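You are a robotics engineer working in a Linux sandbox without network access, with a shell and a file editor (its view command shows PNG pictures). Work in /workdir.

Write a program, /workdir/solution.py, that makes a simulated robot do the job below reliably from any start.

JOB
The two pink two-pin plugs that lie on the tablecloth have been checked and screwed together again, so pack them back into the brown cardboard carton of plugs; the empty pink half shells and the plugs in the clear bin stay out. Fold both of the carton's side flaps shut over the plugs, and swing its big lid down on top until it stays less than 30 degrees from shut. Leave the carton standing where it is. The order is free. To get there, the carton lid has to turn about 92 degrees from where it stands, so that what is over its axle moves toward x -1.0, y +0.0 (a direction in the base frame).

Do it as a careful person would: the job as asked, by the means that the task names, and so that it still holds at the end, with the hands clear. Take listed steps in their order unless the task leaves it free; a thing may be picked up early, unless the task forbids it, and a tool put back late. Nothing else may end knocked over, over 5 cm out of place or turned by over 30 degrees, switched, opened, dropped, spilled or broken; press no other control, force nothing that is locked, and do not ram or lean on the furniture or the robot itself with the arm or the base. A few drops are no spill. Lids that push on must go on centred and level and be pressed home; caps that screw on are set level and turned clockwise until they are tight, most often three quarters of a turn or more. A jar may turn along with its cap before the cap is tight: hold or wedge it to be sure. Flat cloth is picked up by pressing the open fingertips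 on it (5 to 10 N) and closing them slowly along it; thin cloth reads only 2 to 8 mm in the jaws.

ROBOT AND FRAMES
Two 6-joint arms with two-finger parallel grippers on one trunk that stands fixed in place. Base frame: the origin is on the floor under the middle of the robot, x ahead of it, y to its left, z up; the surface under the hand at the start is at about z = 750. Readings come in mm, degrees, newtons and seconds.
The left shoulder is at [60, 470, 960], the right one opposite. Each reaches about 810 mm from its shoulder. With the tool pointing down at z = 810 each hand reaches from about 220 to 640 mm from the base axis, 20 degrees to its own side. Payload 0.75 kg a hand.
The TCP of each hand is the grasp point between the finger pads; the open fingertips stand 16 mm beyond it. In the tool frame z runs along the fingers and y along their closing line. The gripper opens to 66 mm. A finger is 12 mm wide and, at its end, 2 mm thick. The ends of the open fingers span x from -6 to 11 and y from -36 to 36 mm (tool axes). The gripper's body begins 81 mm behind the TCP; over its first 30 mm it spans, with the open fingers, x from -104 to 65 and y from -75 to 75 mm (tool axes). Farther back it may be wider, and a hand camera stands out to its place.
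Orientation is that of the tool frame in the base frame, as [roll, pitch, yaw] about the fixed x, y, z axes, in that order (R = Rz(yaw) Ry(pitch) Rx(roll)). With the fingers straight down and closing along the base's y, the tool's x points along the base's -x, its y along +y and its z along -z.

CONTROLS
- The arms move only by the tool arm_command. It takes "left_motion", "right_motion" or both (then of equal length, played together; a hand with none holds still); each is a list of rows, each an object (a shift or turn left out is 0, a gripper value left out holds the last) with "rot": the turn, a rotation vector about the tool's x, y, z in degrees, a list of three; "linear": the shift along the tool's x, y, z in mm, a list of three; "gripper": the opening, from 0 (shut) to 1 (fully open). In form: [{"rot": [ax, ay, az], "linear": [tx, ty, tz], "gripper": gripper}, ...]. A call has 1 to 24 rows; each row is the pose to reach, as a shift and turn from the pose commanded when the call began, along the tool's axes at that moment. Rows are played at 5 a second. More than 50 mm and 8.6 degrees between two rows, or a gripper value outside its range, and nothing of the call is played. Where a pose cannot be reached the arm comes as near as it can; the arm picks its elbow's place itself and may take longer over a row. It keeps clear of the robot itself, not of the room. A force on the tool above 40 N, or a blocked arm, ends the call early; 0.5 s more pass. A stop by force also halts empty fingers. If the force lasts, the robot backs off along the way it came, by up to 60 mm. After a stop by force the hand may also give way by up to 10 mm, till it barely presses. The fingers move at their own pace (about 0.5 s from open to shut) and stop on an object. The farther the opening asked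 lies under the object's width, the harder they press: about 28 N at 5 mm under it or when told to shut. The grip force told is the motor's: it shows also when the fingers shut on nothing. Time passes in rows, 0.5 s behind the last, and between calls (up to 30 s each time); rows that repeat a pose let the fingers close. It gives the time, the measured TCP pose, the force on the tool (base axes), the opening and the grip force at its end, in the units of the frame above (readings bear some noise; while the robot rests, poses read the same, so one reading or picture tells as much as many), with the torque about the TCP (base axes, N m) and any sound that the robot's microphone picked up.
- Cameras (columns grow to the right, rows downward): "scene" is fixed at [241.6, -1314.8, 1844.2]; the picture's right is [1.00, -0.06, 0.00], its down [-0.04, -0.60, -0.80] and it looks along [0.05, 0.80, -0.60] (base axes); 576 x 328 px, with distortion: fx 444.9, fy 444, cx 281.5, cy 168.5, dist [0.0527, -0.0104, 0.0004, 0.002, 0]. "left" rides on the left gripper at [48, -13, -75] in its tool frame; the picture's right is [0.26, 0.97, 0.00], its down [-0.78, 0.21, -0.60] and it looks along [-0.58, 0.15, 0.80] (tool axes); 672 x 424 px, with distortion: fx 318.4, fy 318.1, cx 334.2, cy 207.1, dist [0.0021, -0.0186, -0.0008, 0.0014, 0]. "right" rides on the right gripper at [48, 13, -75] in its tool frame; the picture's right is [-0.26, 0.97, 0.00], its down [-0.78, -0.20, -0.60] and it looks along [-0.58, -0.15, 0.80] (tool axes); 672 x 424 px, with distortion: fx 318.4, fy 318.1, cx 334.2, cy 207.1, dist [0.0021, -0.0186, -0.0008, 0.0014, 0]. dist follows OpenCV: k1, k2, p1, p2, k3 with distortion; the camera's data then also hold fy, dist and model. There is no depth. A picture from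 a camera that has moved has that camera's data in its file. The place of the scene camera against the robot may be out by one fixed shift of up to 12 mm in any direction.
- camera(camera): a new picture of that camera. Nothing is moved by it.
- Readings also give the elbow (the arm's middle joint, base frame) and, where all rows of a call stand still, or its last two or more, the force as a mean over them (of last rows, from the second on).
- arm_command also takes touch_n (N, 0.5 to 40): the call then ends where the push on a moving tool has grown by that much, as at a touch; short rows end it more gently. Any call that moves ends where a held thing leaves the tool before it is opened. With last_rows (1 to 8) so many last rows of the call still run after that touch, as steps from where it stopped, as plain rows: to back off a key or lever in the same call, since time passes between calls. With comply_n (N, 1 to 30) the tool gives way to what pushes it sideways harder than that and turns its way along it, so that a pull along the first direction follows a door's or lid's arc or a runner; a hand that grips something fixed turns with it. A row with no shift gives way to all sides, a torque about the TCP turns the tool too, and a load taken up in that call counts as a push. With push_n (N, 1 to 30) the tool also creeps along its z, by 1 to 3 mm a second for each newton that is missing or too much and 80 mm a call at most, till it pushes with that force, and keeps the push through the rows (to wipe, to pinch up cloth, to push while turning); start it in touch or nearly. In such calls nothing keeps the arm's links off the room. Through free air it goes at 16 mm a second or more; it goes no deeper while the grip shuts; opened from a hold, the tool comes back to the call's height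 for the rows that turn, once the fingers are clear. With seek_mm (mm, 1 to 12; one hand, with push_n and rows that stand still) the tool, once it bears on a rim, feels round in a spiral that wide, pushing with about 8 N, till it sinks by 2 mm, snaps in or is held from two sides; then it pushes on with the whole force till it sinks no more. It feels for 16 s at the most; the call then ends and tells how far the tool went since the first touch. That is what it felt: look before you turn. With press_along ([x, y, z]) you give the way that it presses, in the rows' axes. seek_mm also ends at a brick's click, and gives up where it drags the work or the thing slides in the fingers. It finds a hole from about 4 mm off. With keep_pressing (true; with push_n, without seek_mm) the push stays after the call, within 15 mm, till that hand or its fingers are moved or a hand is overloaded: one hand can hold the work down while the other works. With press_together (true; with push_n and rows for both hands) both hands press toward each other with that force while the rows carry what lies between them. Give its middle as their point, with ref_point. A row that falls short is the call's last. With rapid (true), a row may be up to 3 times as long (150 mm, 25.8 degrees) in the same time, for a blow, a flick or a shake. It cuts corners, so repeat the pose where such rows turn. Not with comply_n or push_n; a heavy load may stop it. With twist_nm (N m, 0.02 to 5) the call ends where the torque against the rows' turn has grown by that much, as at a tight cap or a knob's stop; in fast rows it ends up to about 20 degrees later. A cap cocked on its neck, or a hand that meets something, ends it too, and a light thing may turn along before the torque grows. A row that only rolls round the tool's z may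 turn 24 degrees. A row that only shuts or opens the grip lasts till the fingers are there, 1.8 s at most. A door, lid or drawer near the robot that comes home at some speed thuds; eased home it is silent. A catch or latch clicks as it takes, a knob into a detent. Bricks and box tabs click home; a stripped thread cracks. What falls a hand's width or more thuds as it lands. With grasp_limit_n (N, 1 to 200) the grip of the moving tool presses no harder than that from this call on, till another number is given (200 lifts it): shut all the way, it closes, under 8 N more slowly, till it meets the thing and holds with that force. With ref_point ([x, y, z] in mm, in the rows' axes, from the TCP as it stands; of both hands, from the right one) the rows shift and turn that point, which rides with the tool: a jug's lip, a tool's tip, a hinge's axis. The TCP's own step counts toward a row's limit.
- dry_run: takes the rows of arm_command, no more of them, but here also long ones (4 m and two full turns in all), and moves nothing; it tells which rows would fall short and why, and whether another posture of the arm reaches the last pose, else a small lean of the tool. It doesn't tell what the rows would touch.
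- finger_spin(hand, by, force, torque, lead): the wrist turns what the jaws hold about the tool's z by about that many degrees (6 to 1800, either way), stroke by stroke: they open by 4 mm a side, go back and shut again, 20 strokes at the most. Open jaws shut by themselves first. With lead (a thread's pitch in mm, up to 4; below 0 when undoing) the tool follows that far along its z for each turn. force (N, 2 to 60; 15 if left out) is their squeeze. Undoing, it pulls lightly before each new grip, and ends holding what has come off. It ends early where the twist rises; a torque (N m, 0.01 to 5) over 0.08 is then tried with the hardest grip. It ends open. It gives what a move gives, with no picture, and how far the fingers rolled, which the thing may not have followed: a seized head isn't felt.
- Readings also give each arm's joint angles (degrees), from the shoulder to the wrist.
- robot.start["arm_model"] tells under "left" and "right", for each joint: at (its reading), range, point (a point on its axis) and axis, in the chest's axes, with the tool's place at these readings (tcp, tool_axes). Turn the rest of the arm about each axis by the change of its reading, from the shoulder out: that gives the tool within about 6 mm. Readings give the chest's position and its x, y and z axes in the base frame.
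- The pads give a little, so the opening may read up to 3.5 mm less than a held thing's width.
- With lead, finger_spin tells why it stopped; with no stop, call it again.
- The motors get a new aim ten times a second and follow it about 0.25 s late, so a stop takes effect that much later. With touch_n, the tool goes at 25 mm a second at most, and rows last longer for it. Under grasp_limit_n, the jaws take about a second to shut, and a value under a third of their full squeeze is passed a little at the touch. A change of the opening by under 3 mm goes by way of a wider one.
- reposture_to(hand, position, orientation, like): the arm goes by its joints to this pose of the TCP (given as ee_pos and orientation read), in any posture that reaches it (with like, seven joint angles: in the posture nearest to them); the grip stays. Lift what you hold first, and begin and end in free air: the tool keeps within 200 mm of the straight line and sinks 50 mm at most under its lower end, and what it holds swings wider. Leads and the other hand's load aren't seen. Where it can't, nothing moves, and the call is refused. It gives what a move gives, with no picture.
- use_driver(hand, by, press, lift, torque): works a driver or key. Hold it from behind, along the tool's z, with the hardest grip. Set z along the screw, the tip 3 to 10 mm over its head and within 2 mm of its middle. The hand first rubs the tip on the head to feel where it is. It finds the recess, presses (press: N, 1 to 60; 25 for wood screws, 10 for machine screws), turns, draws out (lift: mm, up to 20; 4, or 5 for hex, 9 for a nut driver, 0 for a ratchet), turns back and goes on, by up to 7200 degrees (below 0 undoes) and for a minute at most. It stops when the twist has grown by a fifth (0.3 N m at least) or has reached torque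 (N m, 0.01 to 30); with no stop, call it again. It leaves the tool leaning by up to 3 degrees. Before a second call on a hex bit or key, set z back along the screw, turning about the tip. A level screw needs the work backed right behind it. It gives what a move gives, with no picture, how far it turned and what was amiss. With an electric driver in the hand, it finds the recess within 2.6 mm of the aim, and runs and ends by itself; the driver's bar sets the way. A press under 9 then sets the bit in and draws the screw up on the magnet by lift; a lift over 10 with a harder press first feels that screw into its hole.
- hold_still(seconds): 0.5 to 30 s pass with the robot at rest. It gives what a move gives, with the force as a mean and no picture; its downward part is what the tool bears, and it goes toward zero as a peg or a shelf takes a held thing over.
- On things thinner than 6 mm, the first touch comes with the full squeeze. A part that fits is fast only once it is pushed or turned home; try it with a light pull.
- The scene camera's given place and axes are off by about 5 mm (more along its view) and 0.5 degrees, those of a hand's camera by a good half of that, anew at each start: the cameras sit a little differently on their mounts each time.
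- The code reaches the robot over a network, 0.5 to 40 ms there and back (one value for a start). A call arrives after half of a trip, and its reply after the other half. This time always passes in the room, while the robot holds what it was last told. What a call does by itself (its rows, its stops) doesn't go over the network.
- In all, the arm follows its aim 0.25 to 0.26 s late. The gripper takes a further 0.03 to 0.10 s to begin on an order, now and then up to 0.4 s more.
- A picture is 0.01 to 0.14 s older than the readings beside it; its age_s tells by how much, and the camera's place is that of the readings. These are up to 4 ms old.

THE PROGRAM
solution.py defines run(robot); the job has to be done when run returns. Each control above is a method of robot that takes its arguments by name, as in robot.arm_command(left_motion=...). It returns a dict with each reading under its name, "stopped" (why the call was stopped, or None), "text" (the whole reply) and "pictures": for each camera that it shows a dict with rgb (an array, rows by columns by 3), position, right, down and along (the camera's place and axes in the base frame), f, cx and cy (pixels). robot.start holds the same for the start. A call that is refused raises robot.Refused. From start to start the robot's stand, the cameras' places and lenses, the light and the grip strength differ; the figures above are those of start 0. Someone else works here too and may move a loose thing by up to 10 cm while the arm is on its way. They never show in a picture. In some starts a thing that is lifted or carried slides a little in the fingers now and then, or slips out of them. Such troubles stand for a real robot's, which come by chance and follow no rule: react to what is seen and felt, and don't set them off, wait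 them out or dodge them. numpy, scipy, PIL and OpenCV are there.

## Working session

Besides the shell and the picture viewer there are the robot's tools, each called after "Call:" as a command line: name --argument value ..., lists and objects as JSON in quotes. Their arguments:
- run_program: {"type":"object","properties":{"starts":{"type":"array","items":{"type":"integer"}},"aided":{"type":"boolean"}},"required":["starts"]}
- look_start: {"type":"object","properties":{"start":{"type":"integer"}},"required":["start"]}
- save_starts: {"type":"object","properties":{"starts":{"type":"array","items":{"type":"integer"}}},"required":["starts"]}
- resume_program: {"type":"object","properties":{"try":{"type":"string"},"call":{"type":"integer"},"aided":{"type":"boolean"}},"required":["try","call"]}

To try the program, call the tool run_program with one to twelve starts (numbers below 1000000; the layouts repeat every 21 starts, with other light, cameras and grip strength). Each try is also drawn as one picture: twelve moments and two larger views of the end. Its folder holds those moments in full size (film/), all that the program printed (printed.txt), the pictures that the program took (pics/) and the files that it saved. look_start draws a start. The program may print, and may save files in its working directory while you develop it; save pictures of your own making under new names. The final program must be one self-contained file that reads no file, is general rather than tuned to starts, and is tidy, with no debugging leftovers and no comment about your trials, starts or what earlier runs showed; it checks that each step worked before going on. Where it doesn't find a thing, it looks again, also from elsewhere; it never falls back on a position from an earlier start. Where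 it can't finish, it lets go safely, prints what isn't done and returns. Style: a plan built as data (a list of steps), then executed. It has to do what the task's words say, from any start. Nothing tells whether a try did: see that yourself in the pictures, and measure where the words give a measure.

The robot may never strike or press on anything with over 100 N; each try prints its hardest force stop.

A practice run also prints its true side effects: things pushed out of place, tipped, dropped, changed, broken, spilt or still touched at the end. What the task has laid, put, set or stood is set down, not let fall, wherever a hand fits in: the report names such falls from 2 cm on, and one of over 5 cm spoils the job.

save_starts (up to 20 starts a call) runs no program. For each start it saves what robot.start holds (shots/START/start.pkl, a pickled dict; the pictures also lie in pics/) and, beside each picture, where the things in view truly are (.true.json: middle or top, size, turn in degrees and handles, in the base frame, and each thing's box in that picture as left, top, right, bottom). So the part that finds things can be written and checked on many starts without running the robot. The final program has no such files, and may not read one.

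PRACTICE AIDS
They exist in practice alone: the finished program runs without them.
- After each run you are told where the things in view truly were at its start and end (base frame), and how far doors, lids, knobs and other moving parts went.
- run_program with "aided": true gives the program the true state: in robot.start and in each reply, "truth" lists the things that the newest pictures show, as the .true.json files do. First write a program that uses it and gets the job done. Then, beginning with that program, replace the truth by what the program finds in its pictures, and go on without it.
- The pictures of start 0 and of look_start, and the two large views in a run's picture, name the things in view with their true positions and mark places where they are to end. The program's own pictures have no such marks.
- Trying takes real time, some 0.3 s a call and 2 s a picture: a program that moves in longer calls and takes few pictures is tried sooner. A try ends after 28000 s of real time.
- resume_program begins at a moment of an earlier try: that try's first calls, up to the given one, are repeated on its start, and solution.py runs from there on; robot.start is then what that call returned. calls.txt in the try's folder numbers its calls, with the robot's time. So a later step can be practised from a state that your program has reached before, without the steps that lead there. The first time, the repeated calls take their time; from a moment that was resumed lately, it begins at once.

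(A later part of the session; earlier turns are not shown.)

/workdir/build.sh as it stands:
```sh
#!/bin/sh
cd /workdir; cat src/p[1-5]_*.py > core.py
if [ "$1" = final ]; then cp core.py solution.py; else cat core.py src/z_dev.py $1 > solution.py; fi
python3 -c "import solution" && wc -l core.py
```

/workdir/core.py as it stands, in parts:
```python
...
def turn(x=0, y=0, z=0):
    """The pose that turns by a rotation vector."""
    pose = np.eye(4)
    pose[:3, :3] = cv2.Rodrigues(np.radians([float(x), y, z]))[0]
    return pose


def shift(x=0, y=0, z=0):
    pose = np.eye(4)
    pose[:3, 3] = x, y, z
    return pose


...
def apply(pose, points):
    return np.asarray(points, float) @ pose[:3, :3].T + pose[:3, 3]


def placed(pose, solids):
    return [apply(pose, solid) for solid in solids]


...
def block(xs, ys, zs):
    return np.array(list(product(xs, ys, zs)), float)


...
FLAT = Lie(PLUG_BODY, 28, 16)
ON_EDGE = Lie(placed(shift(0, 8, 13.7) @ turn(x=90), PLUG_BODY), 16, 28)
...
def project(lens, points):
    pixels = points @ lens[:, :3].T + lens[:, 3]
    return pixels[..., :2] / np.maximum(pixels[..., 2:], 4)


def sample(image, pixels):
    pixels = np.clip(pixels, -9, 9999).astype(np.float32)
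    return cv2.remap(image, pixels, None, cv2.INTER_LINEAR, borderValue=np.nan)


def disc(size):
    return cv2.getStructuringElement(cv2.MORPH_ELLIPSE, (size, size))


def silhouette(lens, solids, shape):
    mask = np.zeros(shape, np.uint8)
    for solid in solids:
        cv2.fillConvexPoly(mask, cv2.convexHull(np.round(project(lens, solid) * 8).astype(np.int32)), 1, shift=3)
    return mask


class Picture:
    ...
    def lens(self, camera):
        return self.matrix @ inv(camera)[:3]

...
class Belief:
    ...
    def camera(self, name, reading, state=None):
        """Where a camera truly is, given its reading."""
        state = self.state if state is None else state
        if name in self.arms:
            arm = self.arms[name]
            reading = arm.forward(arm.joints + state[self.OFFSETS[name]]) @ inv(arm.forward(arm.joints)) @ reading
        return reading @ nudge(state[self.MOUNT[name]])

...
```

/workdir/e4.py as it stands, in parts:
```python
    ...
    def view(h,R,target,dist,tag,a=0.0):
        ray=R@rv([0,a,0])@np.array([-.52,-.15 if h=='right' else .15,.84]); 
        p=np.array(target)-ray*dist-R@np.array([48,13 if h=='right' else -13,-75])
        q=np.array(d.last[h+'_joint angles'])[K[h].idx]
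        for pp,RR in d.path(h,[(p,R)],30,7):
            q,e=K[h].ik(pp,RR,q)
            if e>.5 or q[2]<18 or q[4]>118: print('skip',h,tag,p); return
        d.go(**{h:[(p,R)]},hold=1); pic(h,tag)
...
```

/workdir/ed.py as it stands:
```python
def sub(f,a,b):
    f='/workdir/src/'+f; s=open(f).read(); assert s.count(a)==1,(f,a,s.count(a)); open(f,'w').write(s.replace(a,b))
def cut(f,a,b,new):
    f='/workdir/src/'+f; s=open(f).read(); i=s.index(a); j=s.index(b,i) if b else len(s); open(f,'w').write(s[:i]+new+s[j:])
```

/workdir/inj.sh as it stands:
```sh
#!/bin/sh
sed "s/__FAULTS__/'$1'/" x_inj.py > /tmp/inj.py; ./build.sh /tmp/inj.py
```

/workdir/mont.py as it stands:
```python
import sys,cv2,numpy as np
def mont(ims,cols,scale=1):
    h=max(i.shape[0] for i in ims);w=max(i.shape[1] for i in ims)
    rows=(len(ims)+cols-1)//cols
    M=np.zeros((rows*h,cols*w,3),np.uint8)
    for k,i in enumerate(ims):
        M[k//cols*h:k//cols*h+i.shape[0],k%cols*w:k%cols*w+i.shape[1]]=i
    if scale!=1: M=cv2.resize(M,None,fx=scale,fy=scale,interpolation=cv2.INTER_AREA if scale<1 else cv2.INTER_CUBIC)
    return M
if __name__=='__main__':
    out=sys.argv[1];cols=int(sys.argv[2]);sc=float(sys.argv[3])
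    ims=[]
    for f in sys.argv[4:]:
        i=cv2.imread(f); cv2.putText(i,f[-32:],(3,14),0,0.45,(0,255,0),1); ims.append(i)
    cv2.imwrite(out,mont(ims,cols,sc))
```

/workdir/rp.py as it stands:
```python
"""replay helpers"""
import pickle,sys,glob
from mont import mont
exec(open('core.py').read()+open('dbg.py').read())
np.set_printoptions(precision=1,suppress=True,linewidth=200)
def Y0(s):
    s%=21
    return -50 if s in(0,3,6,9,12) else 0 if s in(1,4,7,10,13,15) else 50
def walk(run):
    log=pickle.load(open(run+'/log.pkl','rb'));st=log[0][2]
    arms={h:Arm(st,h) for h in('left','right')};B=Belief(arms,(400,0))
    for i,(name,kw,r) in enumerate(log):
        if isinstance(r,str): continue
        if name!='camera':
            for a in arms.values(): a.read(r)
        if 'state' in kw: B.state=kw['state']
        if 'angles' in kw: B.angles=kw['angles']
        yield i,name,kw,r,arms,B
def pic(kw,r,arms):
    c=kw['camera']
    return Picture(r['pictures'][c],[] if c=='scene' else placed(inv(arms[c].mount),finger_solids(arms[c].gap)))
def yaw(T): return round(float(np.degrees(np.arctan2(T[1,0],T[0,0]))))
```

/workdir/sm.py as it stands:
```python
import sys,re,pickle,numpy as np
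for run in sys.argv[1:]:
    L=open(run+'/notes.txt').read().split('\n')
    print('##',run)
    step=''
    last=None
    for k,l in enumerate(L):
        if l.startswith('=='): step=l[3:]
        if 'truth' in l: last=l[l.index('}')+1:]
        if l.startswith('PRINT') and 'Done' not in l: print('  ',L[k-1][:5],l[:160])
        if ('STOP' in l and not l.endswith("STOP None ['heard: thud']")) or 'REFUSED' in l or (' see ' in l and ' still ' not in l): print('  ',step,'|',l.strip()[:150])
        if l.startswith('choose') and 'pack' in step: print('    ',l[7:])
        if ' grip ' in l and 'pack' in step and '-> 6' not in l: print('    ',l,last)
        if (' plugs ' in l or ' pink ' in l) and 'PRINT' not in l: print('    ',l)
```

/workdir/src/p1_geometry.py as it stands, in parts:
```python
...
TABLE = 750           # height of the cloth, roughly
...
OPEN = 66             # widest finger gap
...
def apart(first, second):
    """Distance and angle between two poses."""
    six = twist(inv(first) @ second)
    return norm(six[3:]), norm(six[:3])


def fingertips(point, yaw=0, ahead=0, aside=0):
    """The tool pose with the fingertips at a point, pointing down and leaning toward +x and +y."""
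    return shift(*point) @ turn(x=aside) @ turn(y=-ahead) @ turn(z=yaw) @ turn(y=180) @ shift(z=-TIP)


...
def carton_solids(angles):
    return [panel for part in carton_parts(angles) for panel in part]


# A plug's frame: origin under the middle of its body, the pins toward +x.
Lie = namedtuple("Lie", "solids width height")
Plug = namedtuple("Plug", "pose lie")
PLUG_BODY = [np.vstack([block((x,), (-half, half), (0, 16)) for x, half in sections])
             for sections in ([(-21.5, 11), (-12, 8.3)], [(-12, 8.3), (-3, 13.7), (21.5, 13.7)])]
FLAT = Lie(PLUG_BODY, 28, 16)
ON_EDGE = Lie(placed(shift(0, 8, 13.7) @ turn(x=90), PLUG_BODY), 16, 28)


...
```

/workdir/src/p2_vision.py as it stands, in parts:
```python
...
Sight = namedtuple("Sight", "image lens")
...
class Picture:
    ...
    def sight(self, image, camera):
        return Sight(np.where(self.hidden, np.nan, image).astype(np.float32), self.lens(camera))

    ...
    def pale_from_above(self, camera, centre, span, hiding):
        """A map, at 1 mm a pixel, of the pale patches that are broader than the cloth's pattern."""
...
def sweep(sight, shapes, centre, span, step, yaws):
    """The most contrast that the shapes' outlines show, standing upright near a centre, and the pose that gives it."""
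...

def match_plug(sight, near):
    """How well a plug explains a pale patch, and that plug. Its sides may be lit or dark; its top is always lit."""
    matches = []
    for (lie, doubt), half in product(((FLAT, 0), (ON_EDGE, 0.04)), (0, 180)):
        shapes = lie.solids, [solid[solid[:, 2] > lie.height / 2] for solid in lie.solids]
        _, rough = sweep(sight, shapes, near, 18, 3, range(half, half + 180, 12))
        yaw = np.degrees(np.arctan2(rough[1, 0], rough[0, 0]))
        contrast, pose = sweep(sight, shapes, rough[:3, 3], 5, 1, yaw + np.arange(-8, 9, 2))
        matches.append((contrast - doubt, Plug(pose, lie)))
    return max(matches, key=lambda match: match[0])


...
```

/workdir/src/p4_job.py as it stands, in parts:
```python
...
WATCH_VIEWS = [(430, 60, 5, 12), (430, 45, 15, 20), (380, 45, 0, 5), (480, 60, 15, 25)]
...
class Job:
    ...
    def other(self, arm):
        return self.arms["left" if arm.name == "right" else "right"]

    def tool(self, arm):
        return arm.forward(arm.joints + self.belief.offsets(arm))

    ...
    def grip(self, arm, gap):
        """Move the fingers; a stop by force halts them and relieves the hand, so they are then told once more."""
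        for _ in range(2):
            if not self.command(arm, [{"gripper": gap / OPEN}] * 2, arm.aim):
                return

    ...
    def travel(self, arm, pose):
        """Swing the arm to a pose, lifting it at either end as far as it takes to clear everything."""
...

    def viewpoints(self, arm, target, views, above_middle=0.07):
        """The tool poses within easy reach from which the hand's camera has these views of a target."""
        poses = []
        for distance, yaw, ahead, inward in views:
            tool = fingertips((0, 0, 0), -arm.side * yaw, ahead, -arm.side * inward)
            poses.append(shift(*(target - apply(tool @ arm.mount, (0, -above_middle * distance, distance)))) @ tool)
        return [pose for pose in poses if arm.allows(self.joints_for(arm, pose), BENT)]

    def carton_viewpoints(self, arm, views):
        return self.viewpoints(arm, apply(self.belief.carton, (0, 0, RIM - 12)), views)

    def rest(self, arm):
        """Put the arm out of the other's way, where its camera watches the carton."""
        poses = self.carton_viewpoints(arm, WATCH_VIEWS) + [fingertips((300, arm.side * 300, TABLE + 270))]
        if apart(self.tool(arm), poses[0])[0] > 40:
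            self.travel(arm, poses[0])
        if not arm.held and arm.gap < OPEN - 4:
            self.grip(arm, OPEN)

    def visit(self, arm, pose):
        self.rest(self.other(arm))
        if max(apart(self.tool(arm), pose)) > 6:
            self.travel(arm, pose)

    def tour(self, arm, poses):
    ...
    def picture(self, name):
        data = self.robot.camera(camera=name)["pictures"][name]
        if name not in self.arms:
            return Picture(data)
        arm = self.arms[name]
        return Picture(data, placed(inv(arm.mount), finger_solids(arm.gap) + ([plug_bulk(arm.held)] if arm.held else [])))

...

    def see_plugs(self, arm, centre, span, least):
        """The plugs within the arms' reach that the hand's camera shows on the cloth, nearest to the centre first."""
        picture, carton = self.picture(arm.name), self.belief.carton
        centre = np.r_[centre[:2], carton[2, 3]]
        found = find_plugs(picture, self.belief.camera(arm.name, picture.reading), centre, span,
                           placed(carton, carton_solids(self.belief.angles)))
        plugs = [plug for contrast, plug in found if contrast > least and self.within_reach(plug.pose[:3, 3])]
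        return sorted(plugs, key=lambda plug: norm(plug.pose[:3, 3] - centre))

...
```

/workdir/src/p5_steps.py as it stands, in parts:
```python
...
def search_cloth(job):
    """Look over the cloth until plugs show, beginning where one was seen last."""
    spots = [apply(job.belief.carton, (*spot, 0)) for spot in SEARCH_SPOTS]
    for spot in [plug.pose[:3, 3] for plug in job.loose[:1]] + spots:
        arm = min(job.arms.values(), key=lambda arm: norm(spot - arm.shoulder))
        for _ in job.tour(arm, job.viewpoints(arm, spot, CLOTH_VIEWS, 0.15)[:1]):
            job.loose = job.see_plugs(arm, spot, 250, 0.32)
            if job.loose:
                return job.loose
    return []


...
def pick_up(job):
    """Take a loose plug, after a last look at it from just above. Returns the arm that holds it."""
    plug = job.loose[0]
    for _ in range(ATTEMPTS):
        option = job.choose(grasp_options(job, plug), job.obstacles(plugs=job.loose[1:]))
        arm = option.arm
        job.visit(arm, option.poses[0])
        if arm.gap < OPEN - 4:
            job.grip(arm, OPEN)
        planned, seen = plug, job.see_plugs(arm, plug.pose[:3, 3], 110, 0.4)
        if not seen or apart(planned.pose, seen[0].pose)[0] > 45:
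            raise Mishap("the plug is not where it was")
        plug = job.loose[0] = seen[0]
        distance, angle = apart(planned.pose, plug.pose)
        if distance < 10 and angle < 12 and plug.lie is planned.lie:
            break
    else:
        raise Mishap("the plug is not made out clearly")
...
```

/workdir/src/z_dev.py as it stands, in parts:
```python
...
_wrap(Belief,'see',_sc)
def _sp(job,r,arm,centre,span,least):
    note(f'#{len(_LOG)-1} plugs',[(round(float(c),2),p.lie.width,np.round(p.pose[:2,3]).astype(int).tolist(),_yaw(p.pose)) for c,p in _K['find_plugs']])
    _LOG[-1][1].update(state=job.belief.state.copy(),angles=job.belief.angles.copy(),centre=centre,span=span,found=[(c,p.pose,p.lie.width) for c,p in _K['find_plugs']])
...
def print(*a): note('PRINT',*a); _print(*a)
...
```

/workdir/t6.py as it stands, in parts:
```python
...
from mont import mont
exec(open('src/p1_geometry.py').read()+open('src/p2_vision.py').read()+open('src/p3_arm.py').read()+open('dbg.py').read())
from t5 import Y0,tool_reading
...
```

```bash
cd /workdir && sed -n '/INJECT/,/fold the narrow/p' runs/013_start35/notes.txt | sed "s/{'narrow.*}//; s/ q \[.*\] F/ F/" | cut -c1-170 | grep -v "travel"; python3 sm.py runs/013_start36 | sed 's/\[\[5.*\]\]\[(/[(/' | cut -c1-150
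```

```text
PRINT INJECT slip at [ 405.  -112.2  937.8]
  #65 STOP None ['heard: thud']
      truth [[510.0, 50.0, 843.0]][([468.0, -175.0, 764.0], 152.0, 90), ([430.0, 74.0, 815.0], -90.0, 0)]
#67 grip right 0 -> 0.0
PRINT pack the second plug: the plug slipped out of the fingers
#69 plugs []
      truth [[510.0, 50.0, 843.0]][([430.0, 74.0, 815.0], -90.0, 0), ([468.0, -175.0, 764.0], 152.0, 90)]
#71 grip right 66 -> 65.7
#73 plugs []
#76 plugs []
#79 plugs []
      truth [[510.0, 50.0, 843.0]][([468.0, -175.0, 764.0], 152.0, 90), ([430.0, 74.0, 815.0], -90.0, 0), ([749.0, -94.0, 754.0], 60.0, 0)]
      truth [[510.0, 50.0, 843.0]][([468.0, -175.0, 764.0], 152.0, 90), ([430.0, 74.0, 815.0], -90.0, 0)]
#82 plugs [(0.17, 28, [682, -239], -50), (0.18, 28, [668, -198], -146), (0.45, 16, [473, -183], 62), (0.3, 28, [735, -101], 150)]
choose right cost 0.0 gap 66 room 30.2 tip(C) [  21.3 -216.6    7. ] z [0.16, 0.3, -0.94] bend 83
      truth [[510.0, 50.0, 843.0]][([468.0, -175.0, 764.0], 152.0, 90)]
      truth [[510.0, 50.0, 843.0]][([468.0, -175.0, 764.0], 152.0, 90), ([430.0, 74.0, 815.0], -90.0, 0)]
#84 plugs [(0.66, 16, [473, -180], -120)]
choose right cost 1.0 gap 66 room 15.3 tip(C) [   9.3 -235.3    5.4] z [-0.11, -0.18, -0.98] bend 34
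#87 plugs [(0.52, 16, [473, -183], 60)]
choose right cost 0.0 gap 66 room 30.7 tip(C) [  21.4 -217.3    7. ] z [0.17, 0.3, -0.94] bend 84
#90 plugs [(0.66, 16, [473, -180], -120)]
choose right cost 1.0 gap 66 room 15.2 tip(C) [   9.4 -235.3    5.4] z [-0.11, -0.18, -0.98] bend 34
#93 plugs [(0.51, 16, [473, -183], 60)]
PRINT pack the second plug: the plug is not made out clearly
#96 plugs [(0.22, 16, [679, -247], 170), (0.18, 28, [666, -209], 114), (0.45, 16, [472, -183], 60)]
choose right cost 0.0 gap 66 room 30.5 tip(C) [  20.8 -216.3    7. ] z [0.17, 0.3, -0.94] bend 84
#98 plugs [(0.65, 16, [474, -180], -122)]
choose right cost 2.5 gap 66 room 37.1 tip(C) [  11.3 -232.2    3. ] z [-0.0, -0.0, -1.0] bend 58
#101 plugs [(0.57, 16, [472, -183], 60)]
choose right cost 0.0 gap 66 room 30.8 tip(C) [  20.5 -217.2    7. ] z [0.17, 0.3, -0.94] bend 84
#104 plugs [(0.66, 16, [473, -180], -120)]
choose right cost 2.5 gap 66 room 38.6 tip(C) [  11.1 -232.6    3. ] z [-0.0, -0.0, -1.0] bend 58
#107 plugs [(0.57, 16, [473, -183], 62)]
PRINT pack the second plug: the plug is not made out clearly
#110 plugs [(0.22, 16, [679, -247], 170), (0.18, 28, [666, -209], 112), (0.45, 16, [472, -182], 60)]
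choose right cost 0.0 gap 66 room 30.2 tip(C) [  20.9 -215.4    7. ] z [0.17, 0.3, -0.94] bend 84
      truth [[510.0, 50.0, 843.0]][([468.0, -175.0, 764.0], 152.0, 90), ([430.0, 74.0, 815.0], -90.0, 0)]
#112 plugs [(0.64, 16, [474, -180], -122)]
choose right cost 3.8 gap 66 room 49.7 tip(C) [  12.7 -230.1    4. ] z [0.09, 0.15, -0.98] bend 74
      truth [[510.0, 50.0, 843.0]][([468.0, -175.0, 764.0], 152.0, 90), ([430.0, 74.0, 815.0], -90.0, 0)]
#115 plugs [(0.63, 16, [472, -184], -116)]
#116 t216 line right tip [ 467.7 -190.2  783.1] err [-1.3 -0.6  0.4] F [2.6, 2.8, 6.0]
#116 t216 settle right tip [ 467.7 -190.2  783.1] err [-1.3 -0.6  0.4] F [2.6, 2.8, 6.0]
#117 t217 line right tip [ 470.  -188.6  767.9] err [0.9 1.  1.1] F [-12.3, -6.5, 5.0]
#118 t219 line right tip [ 467.5 -190.9  751.9] err [-1.5 -1.2 -0.8] F [1.6, 1.5, 6.1]
      truth [[510.0, 50.0, 843.0]][([467.0, -175.0, 764.0], 108.0, 90), ([430.0, 74.0, 815.0], -90.0, 0)]
#119 grip right 0 -> 15.4
      truth [[510.0, 50.0, 843.0]][([467.0, -173.0, 789.0], 99.0, 90), ([430.0, 74.0, 815.0], -90.0, 0)]
#120 t226 line right tip [ 466.  -188.9  776. ] err [-2.8  0.8 -6.7] F [-1.0, -1.4, -8.5]
choose right cost 9.6 gap 25 room 6.6 tip(C) [-18.9 -28.1  55.4] z [0.17, 0.11, -0.98] bend 29
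      truth [[510.0, 50.0, 843.0]][([444.0, -180.0, 905.0], 8.0, 90), ([430.0, 74.0, 815.0], -90.0, 0)]
      truth [[510.0, 50.0, 843.0]][([417.0, -110.0, 917.0], -146.0, 96), ([430.0, 74.0, 815.0], -90.0, 0)]
      truth [[510.0, 50.0, 843.0]][([400.0, -8.0, 932.0], -90.0, 81), ([430.0, 74.0, 815.0], -90.0, 0)]
      truth [[510.0, 50.0, 843.0]][([390.0, 13.0, 935.0], -92.0, 84), ([430.0, 74.0, 815.0], -90.0, 0)]
      truth [[510.0, 50.0, 843.0]][([395.0, 21.0, 886.0], -88.0, 85), ([430.0, 74.0, 815.0], -90.0, 0)]
#126 see left still q0.89 n211 [0.9 0.6] C [456.5  45.4 748.7   0.4] ang [103.9 107.  105.2] off [ 1.2  0.1 -0.1 -3.4  0.   3.2] {'learn': False}
      truth [[510.0, 50.0, 843.0]][([448.0, 25.0, 876.0], -91.0, 84), ([430.0, 74.0, 815.0], -90.0, 0)]
#127 t244 line right tip [439.5  18.9 863.3] err [ 1.7  1.8 -0.7] F [-18.2, -25.1, -2.5]
      truth [[510.0, 50.0, 843.0]][([447.0, 24.0, 878.0], -88.0, 84), ([430.0, 74.0, 815.0], -90.0, 0)]
#128 t245 settle right tip [438.2  17.7 865. ] err [0.5 0.7 1. ] F [-7.4, -11.3, -4.5]
      truth [[511.0, 50.0, 843.0]][([449.0, 24.0, 819.0], -92.0, 84), ([430.0, 74.0, 815.0], -90.0, 0)]
#129 t248 line right tip [441.4  16.8 805.5] err [ 3.6 -0.3  4.4] F [11.8, 16.4, 14.6]
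      truth [[511.0, 50.0, 843.0]][([461.0, 20.0, 810.0], -52.0, 76), ([431.0, 74.0, 815.0], -90.0, 0)]
#130 grip right 25 -> 25.2
      truth [[511.0, 51.0, 843.0]][([462.0, 20.0, 810.0], -50.0, 76), ([431.0, 74.0, 815.0], -90.0, 0)]
#131 t251 line right tip [438.6  16.6 854.6] err [ 0.9 -0.4 -9.4] F [0.0, -1.1, -8.5]
      truth [[511.0, 51.0, 843.0]][([431.0, 74.0, 815.0], -90.0, 0), ([462.0, 20.0, 810.0], -50.0, 76)]
#133 grip right 66 -> 66.0
#134 see left still q0.99 n234 [1.1 0.8] C [456.5  45.4 748.7   0.4] ang [103.9 107.  105.2] off [ 1.2  0.1 -0.1 -3.4  0.   3.2] {'learn': False}
#134 pink [(-51, -22, 717), (5, 37, 460)]
== fold the narrow flap
## runs/013_start36
     #31 plugs [(0.11, 28, [651, -298], -98), (0.52, 28, [453, -222], 90), (0.6, 28, [354, -222], 90), (0.1, 28, [645, -58], -56)]
     right cost 0.0 gap 66 room 33.5 tip(C) [-105.6 -208.3    7. ] z [0.0, 0.34, -0.94] bend 110
     #33 plugs [(0.66, 28, [353, -223], 90), (0.1, 28, [443, -229], -70)]
     #38 grip right 0 -> 27.2 [([349.0, -222.0, 762.0], 0.0, 1), ([450.0, -222.0, 762.0], 0.0, 0)]
     right cost 0.0 gap 37 room 7.6 tip(C) [-11.2  24.   60.6] z [0.34, -0.0, -0.94] bend 22
         PRINT INJECT slip at [423.3  22.4 870.5]
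     #47 grip right 0 -> 0.0 [([422.0, 21.0, 815.0], -90.0, 0)]
   #47 g PRINT pack the first plug: the plug slipped out of the fingers
     #50 pink [(10, 17, 40)]
     #52 plugs [(0.17, 16, [656, -240], -154), (0.56, 28, [453, -223], 90)]
     right cost 0.0 gap 66 room 32.9 tip(C) [  -5.7 -209.3    7. ] z [0.0, 0.34, -0.94] bend 88
     #54 plugs [(0.7, 28, [454, -223], 90)]
     #59 grip right 0 -> 26.9 [([450.0, -222.0, 762.0], 0.0, 0)]
     right cost 11.7 gap 37 room 6.7 tip(C) [-8.5 47.4 59.9] z [0.34, 0.1, -0.93] bend 19
     #69 grip right 37 -> 36.7 [([432.0, 49.0, 814.0], -89.0, 0), ([429.0, -1.0, 814.0], -85.0, 0)]
     #73 pink [(-19, 13, 407), (31, 60, 489)]
     #74 pink [(-19, 14, 410), (31, 60, 483)]
     #76 plugs [(0.11, 28, [651, -298], -94), (0.1, 28, [645, -58], -54)]
     #79 plugs []
     #82 plugs []
     #85 plugs []
     #88 plugs [(0.17, 28, [668, -256], 114), (0.26, 28, [737, -146], 152)]
     #91 plugs [(0.24, 16, [686, 62], 102)]
     #94 plugs []
     #97 plugs []
     #100 plugs [(0.21, 28, [640, -322], 90), (0.27, 16, [657, -240], -154)]
     #103 plugs []
   #103  PRINT A plug left the fingers over the carton and is not on the cloth, so it is taken to lie inside.
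```

```bash
cd /workdir && cat t7.py dbg.py
```

```text
from rp import *
ims=[]
run=sys.argv[1];sel=[int(a) for a in sys.argv[2:]]
for i,name,kw,r,arms,B in walk(run):
    if 'found' in kw and i in sel:
        p=pic(kw,r,arms);cam=B.camera(kw['camera'],p.reading);im=r['pictures'][kw['camera']]['rgb'][:,:,::-1].copy()
        c=np.r_[kw['centre'][:2],B.state[2]]
        sg=p.pale_from_above(cam,c+(0,0,16),106,[]);g=gray(sg)
        for q,T,w in kw['found']:
            S=placed(T,(FLAT if w==28 else ON_EDGE).solids);draw_outline(im,p.lens(cam),S);draw_outline(g,sg.lens,S,(0,0,255))
        ims.append(np.hstack([im[:,120:550],cv2.resize(g,(424,424))]))
cv2.imwrite('v/a.png',mont(ims,2))
def draw_outline(im,lens,solids,col=(0,255,0)):
    W,N=outline(lens,solids,4)
    if len(W):
        for q in project(lens,W@np.vstack(solids)):
            if abs(q).max()<3000: cv2.circle(im,tuple(np.round(q*16).astype(int)),12,col,-1,cv2.LINE_AA,4)
    return im
def gray(s): return cv2.cvtColor(np.uint8(np.clip(np.where(np.isnan(s.image),.25,s.image),0,1)*255),cv2.COLOR_GRAY2BGR)
```

```bash
cd /workdir && python3 t7.py runs/013_start35 69 82 84 87 101 115
```

```text
(no output)
```

View /workdir/v/a.png

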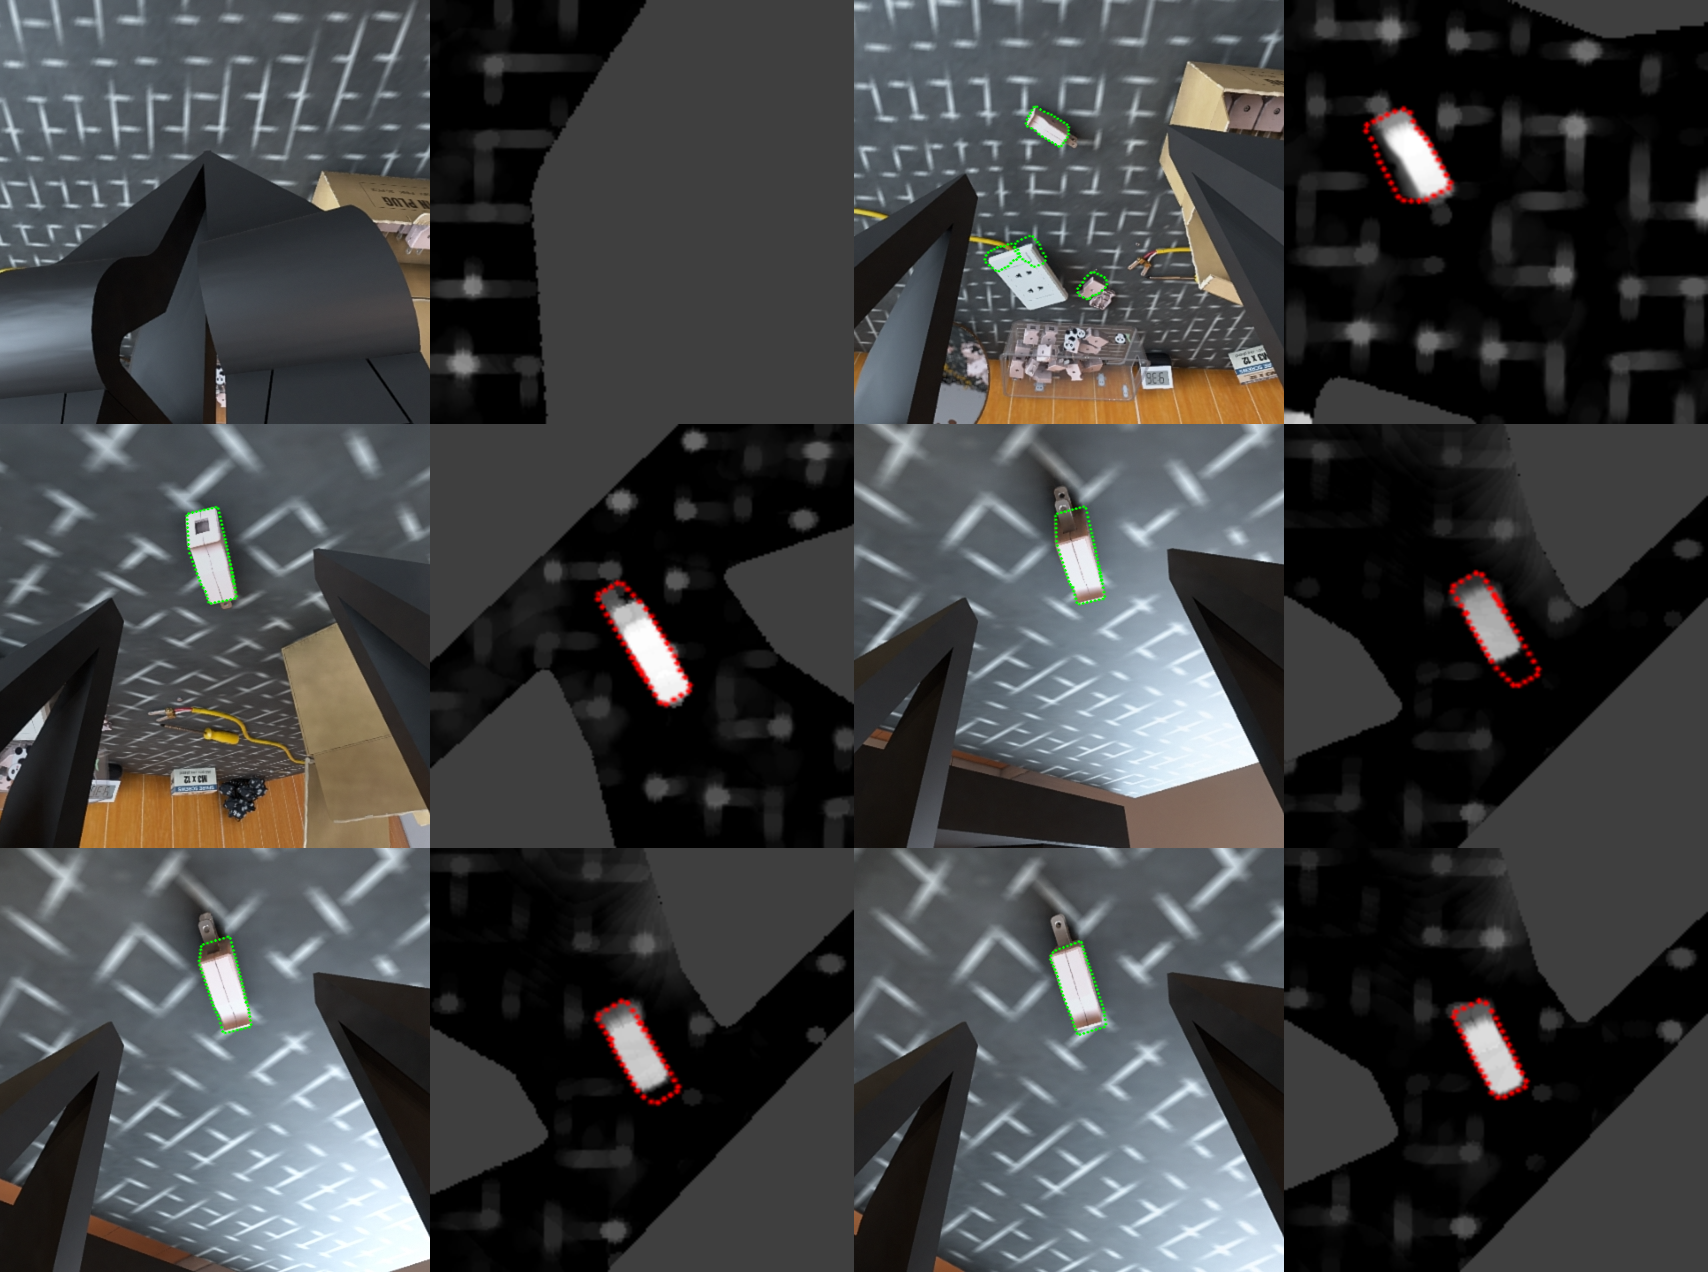

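```bash
cd /workdir && cat > t16.py <<'EOF'
from rp import *
PINS=block(np.arange(25,37,1.5),(-6.3,6.3),(5.5,7,8.5))
P={28:PINS,16:apply(shift(0,8,13.7)@turn(x=90),PINS)}
ims=[]
for run in sys.argv[1:]:
  for i,name,kw,r,arms,B in walk(run):
    if 'found' in kw:
        p=pic(kw,r,arms);cam=B.camera(kw['camera'],p.reading);lens=p.lens(cam)
        for q,T,w in kw['found']:
            if q<0.25: continue
            out=[]
            for TT in (T,T@turn(z=180)):
                px=project(lens,apply(TT,P[w]))[None]
                hid=sample(cv2.dilate(silhouette(lens,placed(TT,(FLAT if w==28 else ON_EDGE).solids),p.hidden.shape),disc(5)).astype(np.float32),px)[0]>0
                vals=[sample(np.where(p.hidden,np.nan,im).astype(np.float32),px)[0][~hid] for im in(p.redness,p.yellowness)]
                out.append('vis %.2f red %.2f yel %.2f'%((~hid).mean(),*[np.nanmean(v) if len(v) else 0 for v in vals]))
            print(run[-7:],i,kw['span'],w,round(q,2),yaw(T),' | '.join(out))
EOF
python3 t16.py runs/013_start35 runs/013_start32 runs/013_start34 runs/012_start512777 runs/012_start903551 2>/dev/null
```

```text
start35 32 250 28 0.63 90 vis 0.88 red 0.14 yel 0.08 | vis 0.94 red 0.02 yel 0.01
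start35 32 250 28 0.57 90 vis 0.75 red 0.15 yel 0.10 | vis 0.88 red 0.02 yel 0.01
start35 34 110 28 0.68 90 vis 0.19 red 0.05 yel 0.03 | vis 0.71 red 0.01 yel -0.00
start35 53 250 28 0.6 90 vis 0.81 red 0.14 yel 0.10 | vis 0.88 red 0.02 yel 0.01
start35 55 110 28 0.7 90 vis 0.19 red 0.10 yel 0.10 | vis 0.71 red -0.00 yel 0.00
start35 82 250 16 0.45 62 vis 0.65 red 0.23 yel 0.16 | vis 0.85 red 0.00 yel 0.01
start35 82 250 28 0.3 150 vis 0.25 red 0.05 yel 0.03 | vis 0.02 red 0.09 yel 0.07
start35 84 110 16 0.66 -120 vis 0.31 red -0.02 yel -0.00 | vis 0.10 red 0.17 yel 0.12
start35 87 110 16 0.52 60 vis 0.50 red 0.14 yel 0.09 | vis 0.23 red -0.03 yel -0.01
start35 90 110 16 0.66 -120 vis 0.31 red -0.02 yel -0.00 | vis 0.10 red 0.17 yel 0.12
start35 93 110 16 0.51 60 vis 0.50 red 0.14 yel 0.10 | vis 0.23 red -0.03 yel -0.01
start35 96 250 16 0.45 60 vis 0.46 red 0.27 yel 0.23 | vis 0.67 red 0.01 yel 0.01
start35 98 110 16 0.65 -122 vis 0.33 red -0.01 yel -0.01 | vis 0.12 red 0.13 yel 0.08
start35 101 110 16 0.57 60 vis 0.75 red 0.17 yel 0.11 | vis 0.33 red -0.01 yel -0.01
start35 104 110 16 0.66 -120 vis 0.31 red -0.02 yel -0.01 | vis 0.08 red 0.15 yel 0.10
start35 107 110 16 0.57 62 vis 0.77 red 0.16 yel 0.10 | vis 0.35 red -0.01 yel -0.01
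start35 110 250 16 0.45 60 vis 0.50 red 0.26 yel 0.22 | vis 0.69 red 0.01 yel 0.01
start35 112 110 16 0.64 -122 vis 0.35 red -0.01 yel -0.01 | vis 0.12 red 0.11 yel 0.07
start35 115 110 16 0.63 -116 vis 0.67 red -0.00 yel -0.01 | vis 0.98 red 0.18 yel 0.11
start32 32 250 28 0.59 88 vis 0.77 red 0.09 yel 0.06 | vis 0.88 red 0.01 yel 0.01
start32 32 250 28 0.65 90 vis 0.85 red 0.14 yel 0.09 | vis 0.94 red 0.02 yel 0.01
start32 34 110 28 0.7 90 vis 0.25 red 0.06 yel 0.04 | vis 0.73 red 0.01 yel 0.00
start32 55 250 28 0.62 88 vis 0.75 red 0.17 yel 0.12 | vis 0.88 red 0.02 yel 0.01
start32 57 110 28 0.72 90 vis 0.21 red 0.11 yel 0.12 | vis 0.73 red 0.01 yel -0.00
start32 84 250 28 0.72 90 vis 0.94 red 0.15 yel 0.09 | vis 0.94 red 0.01 yel 0.00
start32 84 250 28 0.29 150 vis 0.19 red 0.05 yel 0.04 | vis 0.00 red 0.00 yel 0.00
start32 86 110 28 0.7 88 vis 0.12 red 0.10 yel 0.08 | vis 0.71 red 0.01 yel -0.00
start34 31 250 28 0.56 90 vis 0.79 red 0.09 yel 0.07 | vis 0.88 red 0.03 yel 0.02
start34 31 250 28 0.63 90 vis 0.88 red 0.13 yel 0.09 | vis 0.92 red 0.05 yel 0.03
start34 33 110 28 0.64 88 vis 0.25 red 0.07 yel 0.05 | vis 0.73 red 0.01 yel 0.01
start34 53 250 28 0.62 88 vis 0.79 red 0.13 yel 0.10 | vis 0.96 red 0.04 yel 0.03
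start34 55 110 28 0.67 90 vis 0.25 red 0.07 yel 0.05 | vis 0.73 red -0.01 yel -0.01
start34 82 250 28 0.78 82 vis 0.88 red 0.13 yel 0.10 | vis 1.00 red 0.06 yel 0.04
start34 82 250 28 0.32 150 vis 0.29 red 0.07 yel 0.06 | vis 0.02 red 0.11 yel 0.05
start34 84 110 28 0.68 82 vis 0.25 red 0.09 yel 0.07 | vis 0.73 red 0.00 yel -0.01
t512777 31 250 28 0.58 88 vis 0.79 red 0.14 yel 0.10 | vis 0.90 red 0.02 yel 0.01
t512777 31 250 28 0.64 88 vis 0.75 red 0.11 yel 0.06 | vis 0.92 red 0.03 yel 0.01
t512777 33 110 28 0.68 88 vis 0.25 red 0.06 yel 0.03 | vis 0.73 red 0.01 yel -0.00
t512777 51 250 28 0.62 88 vis 0.77 red 0.12 yel 0.08 | vis 0.88 red 0.02 yel 0.02
t512777 54 110 28 0.68 90 vis 0.21 red 0.07 yel 0.05 | vis 0.71 red -0.00 yel -0.01
t903551 31 250 28 0.62 90 vis 0.88 red 0.16 yel 0.10 | vis 0.94 red 0.02 yel 0.01
t903551 31 250 28 0.57 90 vis 0.75 red 0.13 yel 0.10 | vis 0.88 red 0.01 yel 0.01
t903551 33 110 28 0.69 90 vis 0.25 red 0.08 yel 0.05 | vis 0.77 red 0.01 yel 0.00
t903551 50 250 28 0.59 90 vis 0.88 red 0.16 yel 0.12 | vis 0.94 red 0.02 yel 0.01
t903551 53 110 28 0.71 90 vis 0.25 red 0.14 yel 0.12 | vis 0.75 red 0.00 yel -0.00
```

```bash
cd /workdir && python3 - <<'EOF'
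from ed import *
sub('p1_geometry.py','Lie = namedtuple("Lie", "solids width height")','Lie = namedtuple("Lie", "solids pins width height")')
sub('p1_geometry.py','''FLAT = Lie(PLUG_BODY, 28, 16)
ON_EDGE = Lie(placed(shift(0, 8, 13.7) @ turn(x=90), PLUG_BODY), 16, 28)
''','''PINS = block(np.arange(25, 37, 1.5), (-6.3, 6.3), (6, 8, 10))
ROLLED = shift(0, 8, 13.7) @ turn(x=90)
FLAT = Lie(PLUG_BODY, PINS, 28, 16)
ON_EDGE = Lie(placed(ROLLED, PLUG_BODY), apply(ROLLED, PINS), 16, 28)
''')
cut('p2_vision.py','def match_plug','\n\n# ----' if False else None,'''def pins_show(redness, plug):
    """From -1 to 1: how far the brass of the pins shows where this plug would have them in view."""
    pixels = project(redness.lens, apply(plug.pose, plug.lie.pins))[None]
    body = cv2.dilate(silhouette(redness.lens, placed(plug.pose, plug.lie.solids), redness.image.shape), disc(5))
    in_view = sample(body.astype(np.float32), pixels) == 0
    return np.mean(in_view * np.nan_to_num(np.clip(sample(redness.image, pixels) / 0.06 - 1, -1, 1)))


def match_plug(pale, redness, near):
    """How well a plug explains a pale patch, and that plug. Its sides may be lit or dark; its top is always lit."""
    matches = []
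    for (lie, doubt), half in product(((FLAT, 0), (ON_EDGE, 0.04)), (0, 180)):
        shapes = lie.solids, [solid[solid[:, 2] > lie.height / 2] for solid in lie.solids]
        _, rough = sweep(pale, shapes, near, 18, 3, range(0, 180, 12))
        if half:
            _, rough = sweep(pale, shapes, near, 18, 3, range(180, 360, 12))
    return None
''')
cut('p2_vision.py','def match_plug',None,'''def match_plug(pale, redness, near):
    """How well a plug explains a pale patch, and that plug. Its sides may be lit or dark; its top is always lit."""
    matches = []
    for lie, doubt in ((FLAT, 0), (ON_EDGE, 0.04)):
        shapes = lie.solids, [solid[solid[:, 2] > lie.height / 2] for solid in lie.solids]
        _, rough = sweep(pale, shapes, near, 18, 3, range(0, 360, 12))
        for end in (0, 180):
            yaws = np.degrees(np.arctan2(rough[1, 0], rough[0, 0])) + end + np.arange(-10, 11, 2)
            contrast, pose = sweep(pale, shapes, rough[:3, 3], 7, 1, yaws)
            matches.append((contrast - doubt + 0.2 * pins_show(redness, Plug(pose, lie)), Plug(pose, lie)))
    return max(matches, key=lambda match: match[0])


def find_plugs(picture, camera, centre, span, hiding):
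    """What looks like a plug on the cloth around a centre, each with how well it matches."""
    pale, lens = picture.pale_from_above(camera, centre + (0, 0, FLAT.height), span, hiding)
    redness = picture.sight(picture.redness, camera)
    patches = cv2.morphologyEx((pale > 0.35).astype(np.uint8), cv2.MORPH_OPEN, disc(13))
    count, labels, stats, middles = cv2.connectedComponentsWithStats(patches)
    found = []
    for label in range(1, count):
        if 400 < stats[label, cv2.CC_STAT_AREA] < 4000:
            level = float(np.percentile(pale[labels == label], 70))
            near = centre + (*(middles[label] - span), 0)
            found.append(match_plug(Sight(np.clip(pale / level, 0, 1), lens), redness, near))
    return found


''')
sub('p4_job.py','''        poses = self.carton_viewpoints(arm, WATCH_VIEWS) + [fingertips((300, arm.side * 300, TABLE + 270))]
        if apart(self.tool(arm), poses[0])[0] > 40:
            self.travel(arm, poses[0])
        if not arm.held and arm.gap < OPEN - 4:
            self.grip(arm, OPEN)

    def visit(self, arm, pose):
        self.rest(self.other(arm))
        if max(apart(self.tool(arm), pose)) > 6:
            self.travel(arm, pose)
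''','''        poses = self.carton_viewpoints(arm, WATCH_VIEWS) + [fingertips((300, arm.side * 300, TABLE + 270))]
        self.stand(arm, poses[0], 30)

    def visit(self, arm, pose):
        self.rest(self.other(arm))
        self.stand(arm, pose, 6)
''')
sub('p4_job.py','''    def viewpoints(self''','''    def stand(self, arm, pose, slack):
        """Go to a pose unless the hand is about there, and open empty fingers so that they hide little."""
        if max(apart(self.tool(arm), pose)) > slack:
            self.travel(arm, pose)
        if not arm.held and arm.gap < OPEN - 4:
            self.grip(arm, OPEN)

    def viewpoints(self''')
sub('p5_steps.py','''        if arm.gap < OPEN - 4:
            job.grip(arm, OPEN)
        planned, seen = plug, job.see_plugs(arm, plug.pose[:3, 3], 110, 0.4)''','''        planned, seen = plug, job.see_plugs(arm, plug.pose[:3, 3], 110)''')
sub('p5_steps.py','job.see_plugs(arm, spot, 250, 0.32)','job.see_plugs(arm, spot, 250)')
sub('p4_job.py','def see_plugs(self, arm, centre, span, least):','def see_plugs(self, arm, centre, span):')
sub('p4_job.py','[plug for contrast, plug in found if contrast > least and','[plug for match, plug in found if match > 0.42 and')
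sub('z_dev.py','def _sp(job,r,arm,centre,span,least):','def _sp(job,r,arm,centre,span):')
EOF
./build.sh; cat > t12.py <<'EOF'
from rp import *
import time
for run in sys.argv[1:]:
  for i,name,kw,r,arms,B in walk(run):
    if 'found' in kw and kw['found']:
        p=pic(kw,r,arms);cam=B.camera(kw['camera'],p.reading);c=np.r_[kw['centre'][:2],B.state[2]];t=time.time()
        f=find_plugs(p,cam,c,kw['span'],placed(B.carton,carton_solids(B.angles)))
        print(run[-7:],i,kw['span'],'%.1fs'%(time.time()-t),[(round(float(q),2),P.lie.width,np.round(P.pose[:2,3]).astype(int).tolist(),yaw(P.pose)) for q,P in f if q>0.22])
EOF
python3 t12.py runs/013_start35 runs/013_start32 runs/013_start34 runs/013_start33 runs/013_start36 runs/012_start648230
```

```text
1032 core.py
start35 32 250 0.3s [(0.8, 28, [351, -177], 90), (0.72, 28, [451, -176], 90)]
start35 34 110 0.3s [(0.67, 28, [350, -176], 90)]
start35 53 250 0.3s [(0.76, 28, [450, -176], 90)]
start35 55 110 0.1s [(0.74, 28, [449, -177], 90)]
start35 82 250 0.5s [(0.58, 16, [473, -183], 62), (0.3, 28, [735, -101], 150)]
start35 84 110 0.1s [(0.66, 16, [472, -182], 60)]
start35 87 110 0.1s [(0.6, 16, [473, -183], 60)]
start35 90 110 0.1s [(0.65, 16, [472, -182], 60)]
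start35 93 110 0.1s [(0.6, 16, [473, -183], 60)]
start35 96 250 0.4s [(0.22, 16, [679, -247], 170), (0.53, 16, [472, -183], 60)]
start35 98 110 0.1s [(0.65, 16, [472, -183], 60)]
start35 101 110 0.1s [(0.73, 16, [472, -183], 60)]
start35 104 110 0.1s [(0.65, 16, [471, -183], 60)]
start35 107 110 0.1s [(0.73, 16, [473, -183], 62)]
start35 110 250 0.4s [(0.54, 16, [472, -182], 60)]
start35 112 110 0.1s [(0.65, 16, [472, -183], 60)]
start35 115 110 0.1s [(0.83, 16, [472, -184], 62)]
start32 32 250 0.2s [(0.67, 28, [449, -174], 88), (0.81, 28, [349, -174], 90)]
start32 34 110 0.2s [(0.7, 28, [349, -172], 90)]
start32 55 250 0.2s [(0.78, 28, [449, -174], 88)]
start32 57 110 0.1s [(0.76, 28, [449, -173], 90)]
start32 84 250 0.5s [(0.89, 28, [410, -165], 90), (0.29, 28, [735, -101], 150)]
start32 86 110 0.1s [(0.73, 28, [411, -164], 88)]
start34 31 250 0.2s [(0.64, 28, [448, -229], 90), (0.8, 28, [348, -229], 90)]
start34 33 110 0.2s [(0.66, 28, [347, -228], 88)]
start34 53 250 0.2s [(0.77, 28, [448, -230], 88)]
start34 55 110 0.1s [(0.67, 28, [448, -230], 90)]
start34 82 250 0.4s [(0.95, 28, [393, -203], 82), (0.33, 28, [732, -157], 150)]
start34 84 110 0.1s [(0.7, 28, [393, -204], 82)]
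start33 33 250 0.2s [(0.79, 28, [348, -272], 90), (0.72, 28, [448, -272], 90)]
start33 35 110 0.2s [(0.67, 28, [348, -271], 90)]
start33 47 250 0.1s [(0.88, 28, [321, -225], 84)]
start33 50 110 0.1s [(0.63, 28, [320, -226], 86)]
start33 70 250 0.1s [(0.71, 28, [448, -271], 88)]
start33 72 110 0.1s [(0.71, 28, [447, -270], 90)]
start36 31 250 0.5s [(0.64, 28, [453, -222], 90), (0.76, 28, [354, -222], 90)]
start36 33 110 0.3s [(0.67, 28, [353, -223], 90)]
start36 52 250 0.3s [(0.73, 28, [453, -223], 90)]
start36 54 110 0.1s [(0.75, 28, [454, -223], 90)]
start36 76 250 0.3s [(0.23, 28, [645, -59], 110)]
start36 88 250 0.3s [(0.25, 28, [737, -146], 152)]
start36 91 250 0.1s [(0.3, 16, [687, 62], 94)]
start36 100 250 0.3s [(0.23, 16, [634, -343], -94), (0.27, 16, [657, -240], -154)]
t648230 32 250 0.2s [(0.69, 28, [457, -174], 90), (0.79, 28, [357, -174], 88)]
t648230 34 110 0.2s [(0.66, 28, [356, -173], 90)]
t648230 52 250 0.2s [(0.76, 28, [456, -175], 88)]
t648230 55 110 0.1s [(0.67, 28, [455, -174], 90)]
```

```bash
cd /workdir && ./inj.sh "move slide"
```

```text
1032 core.py
```

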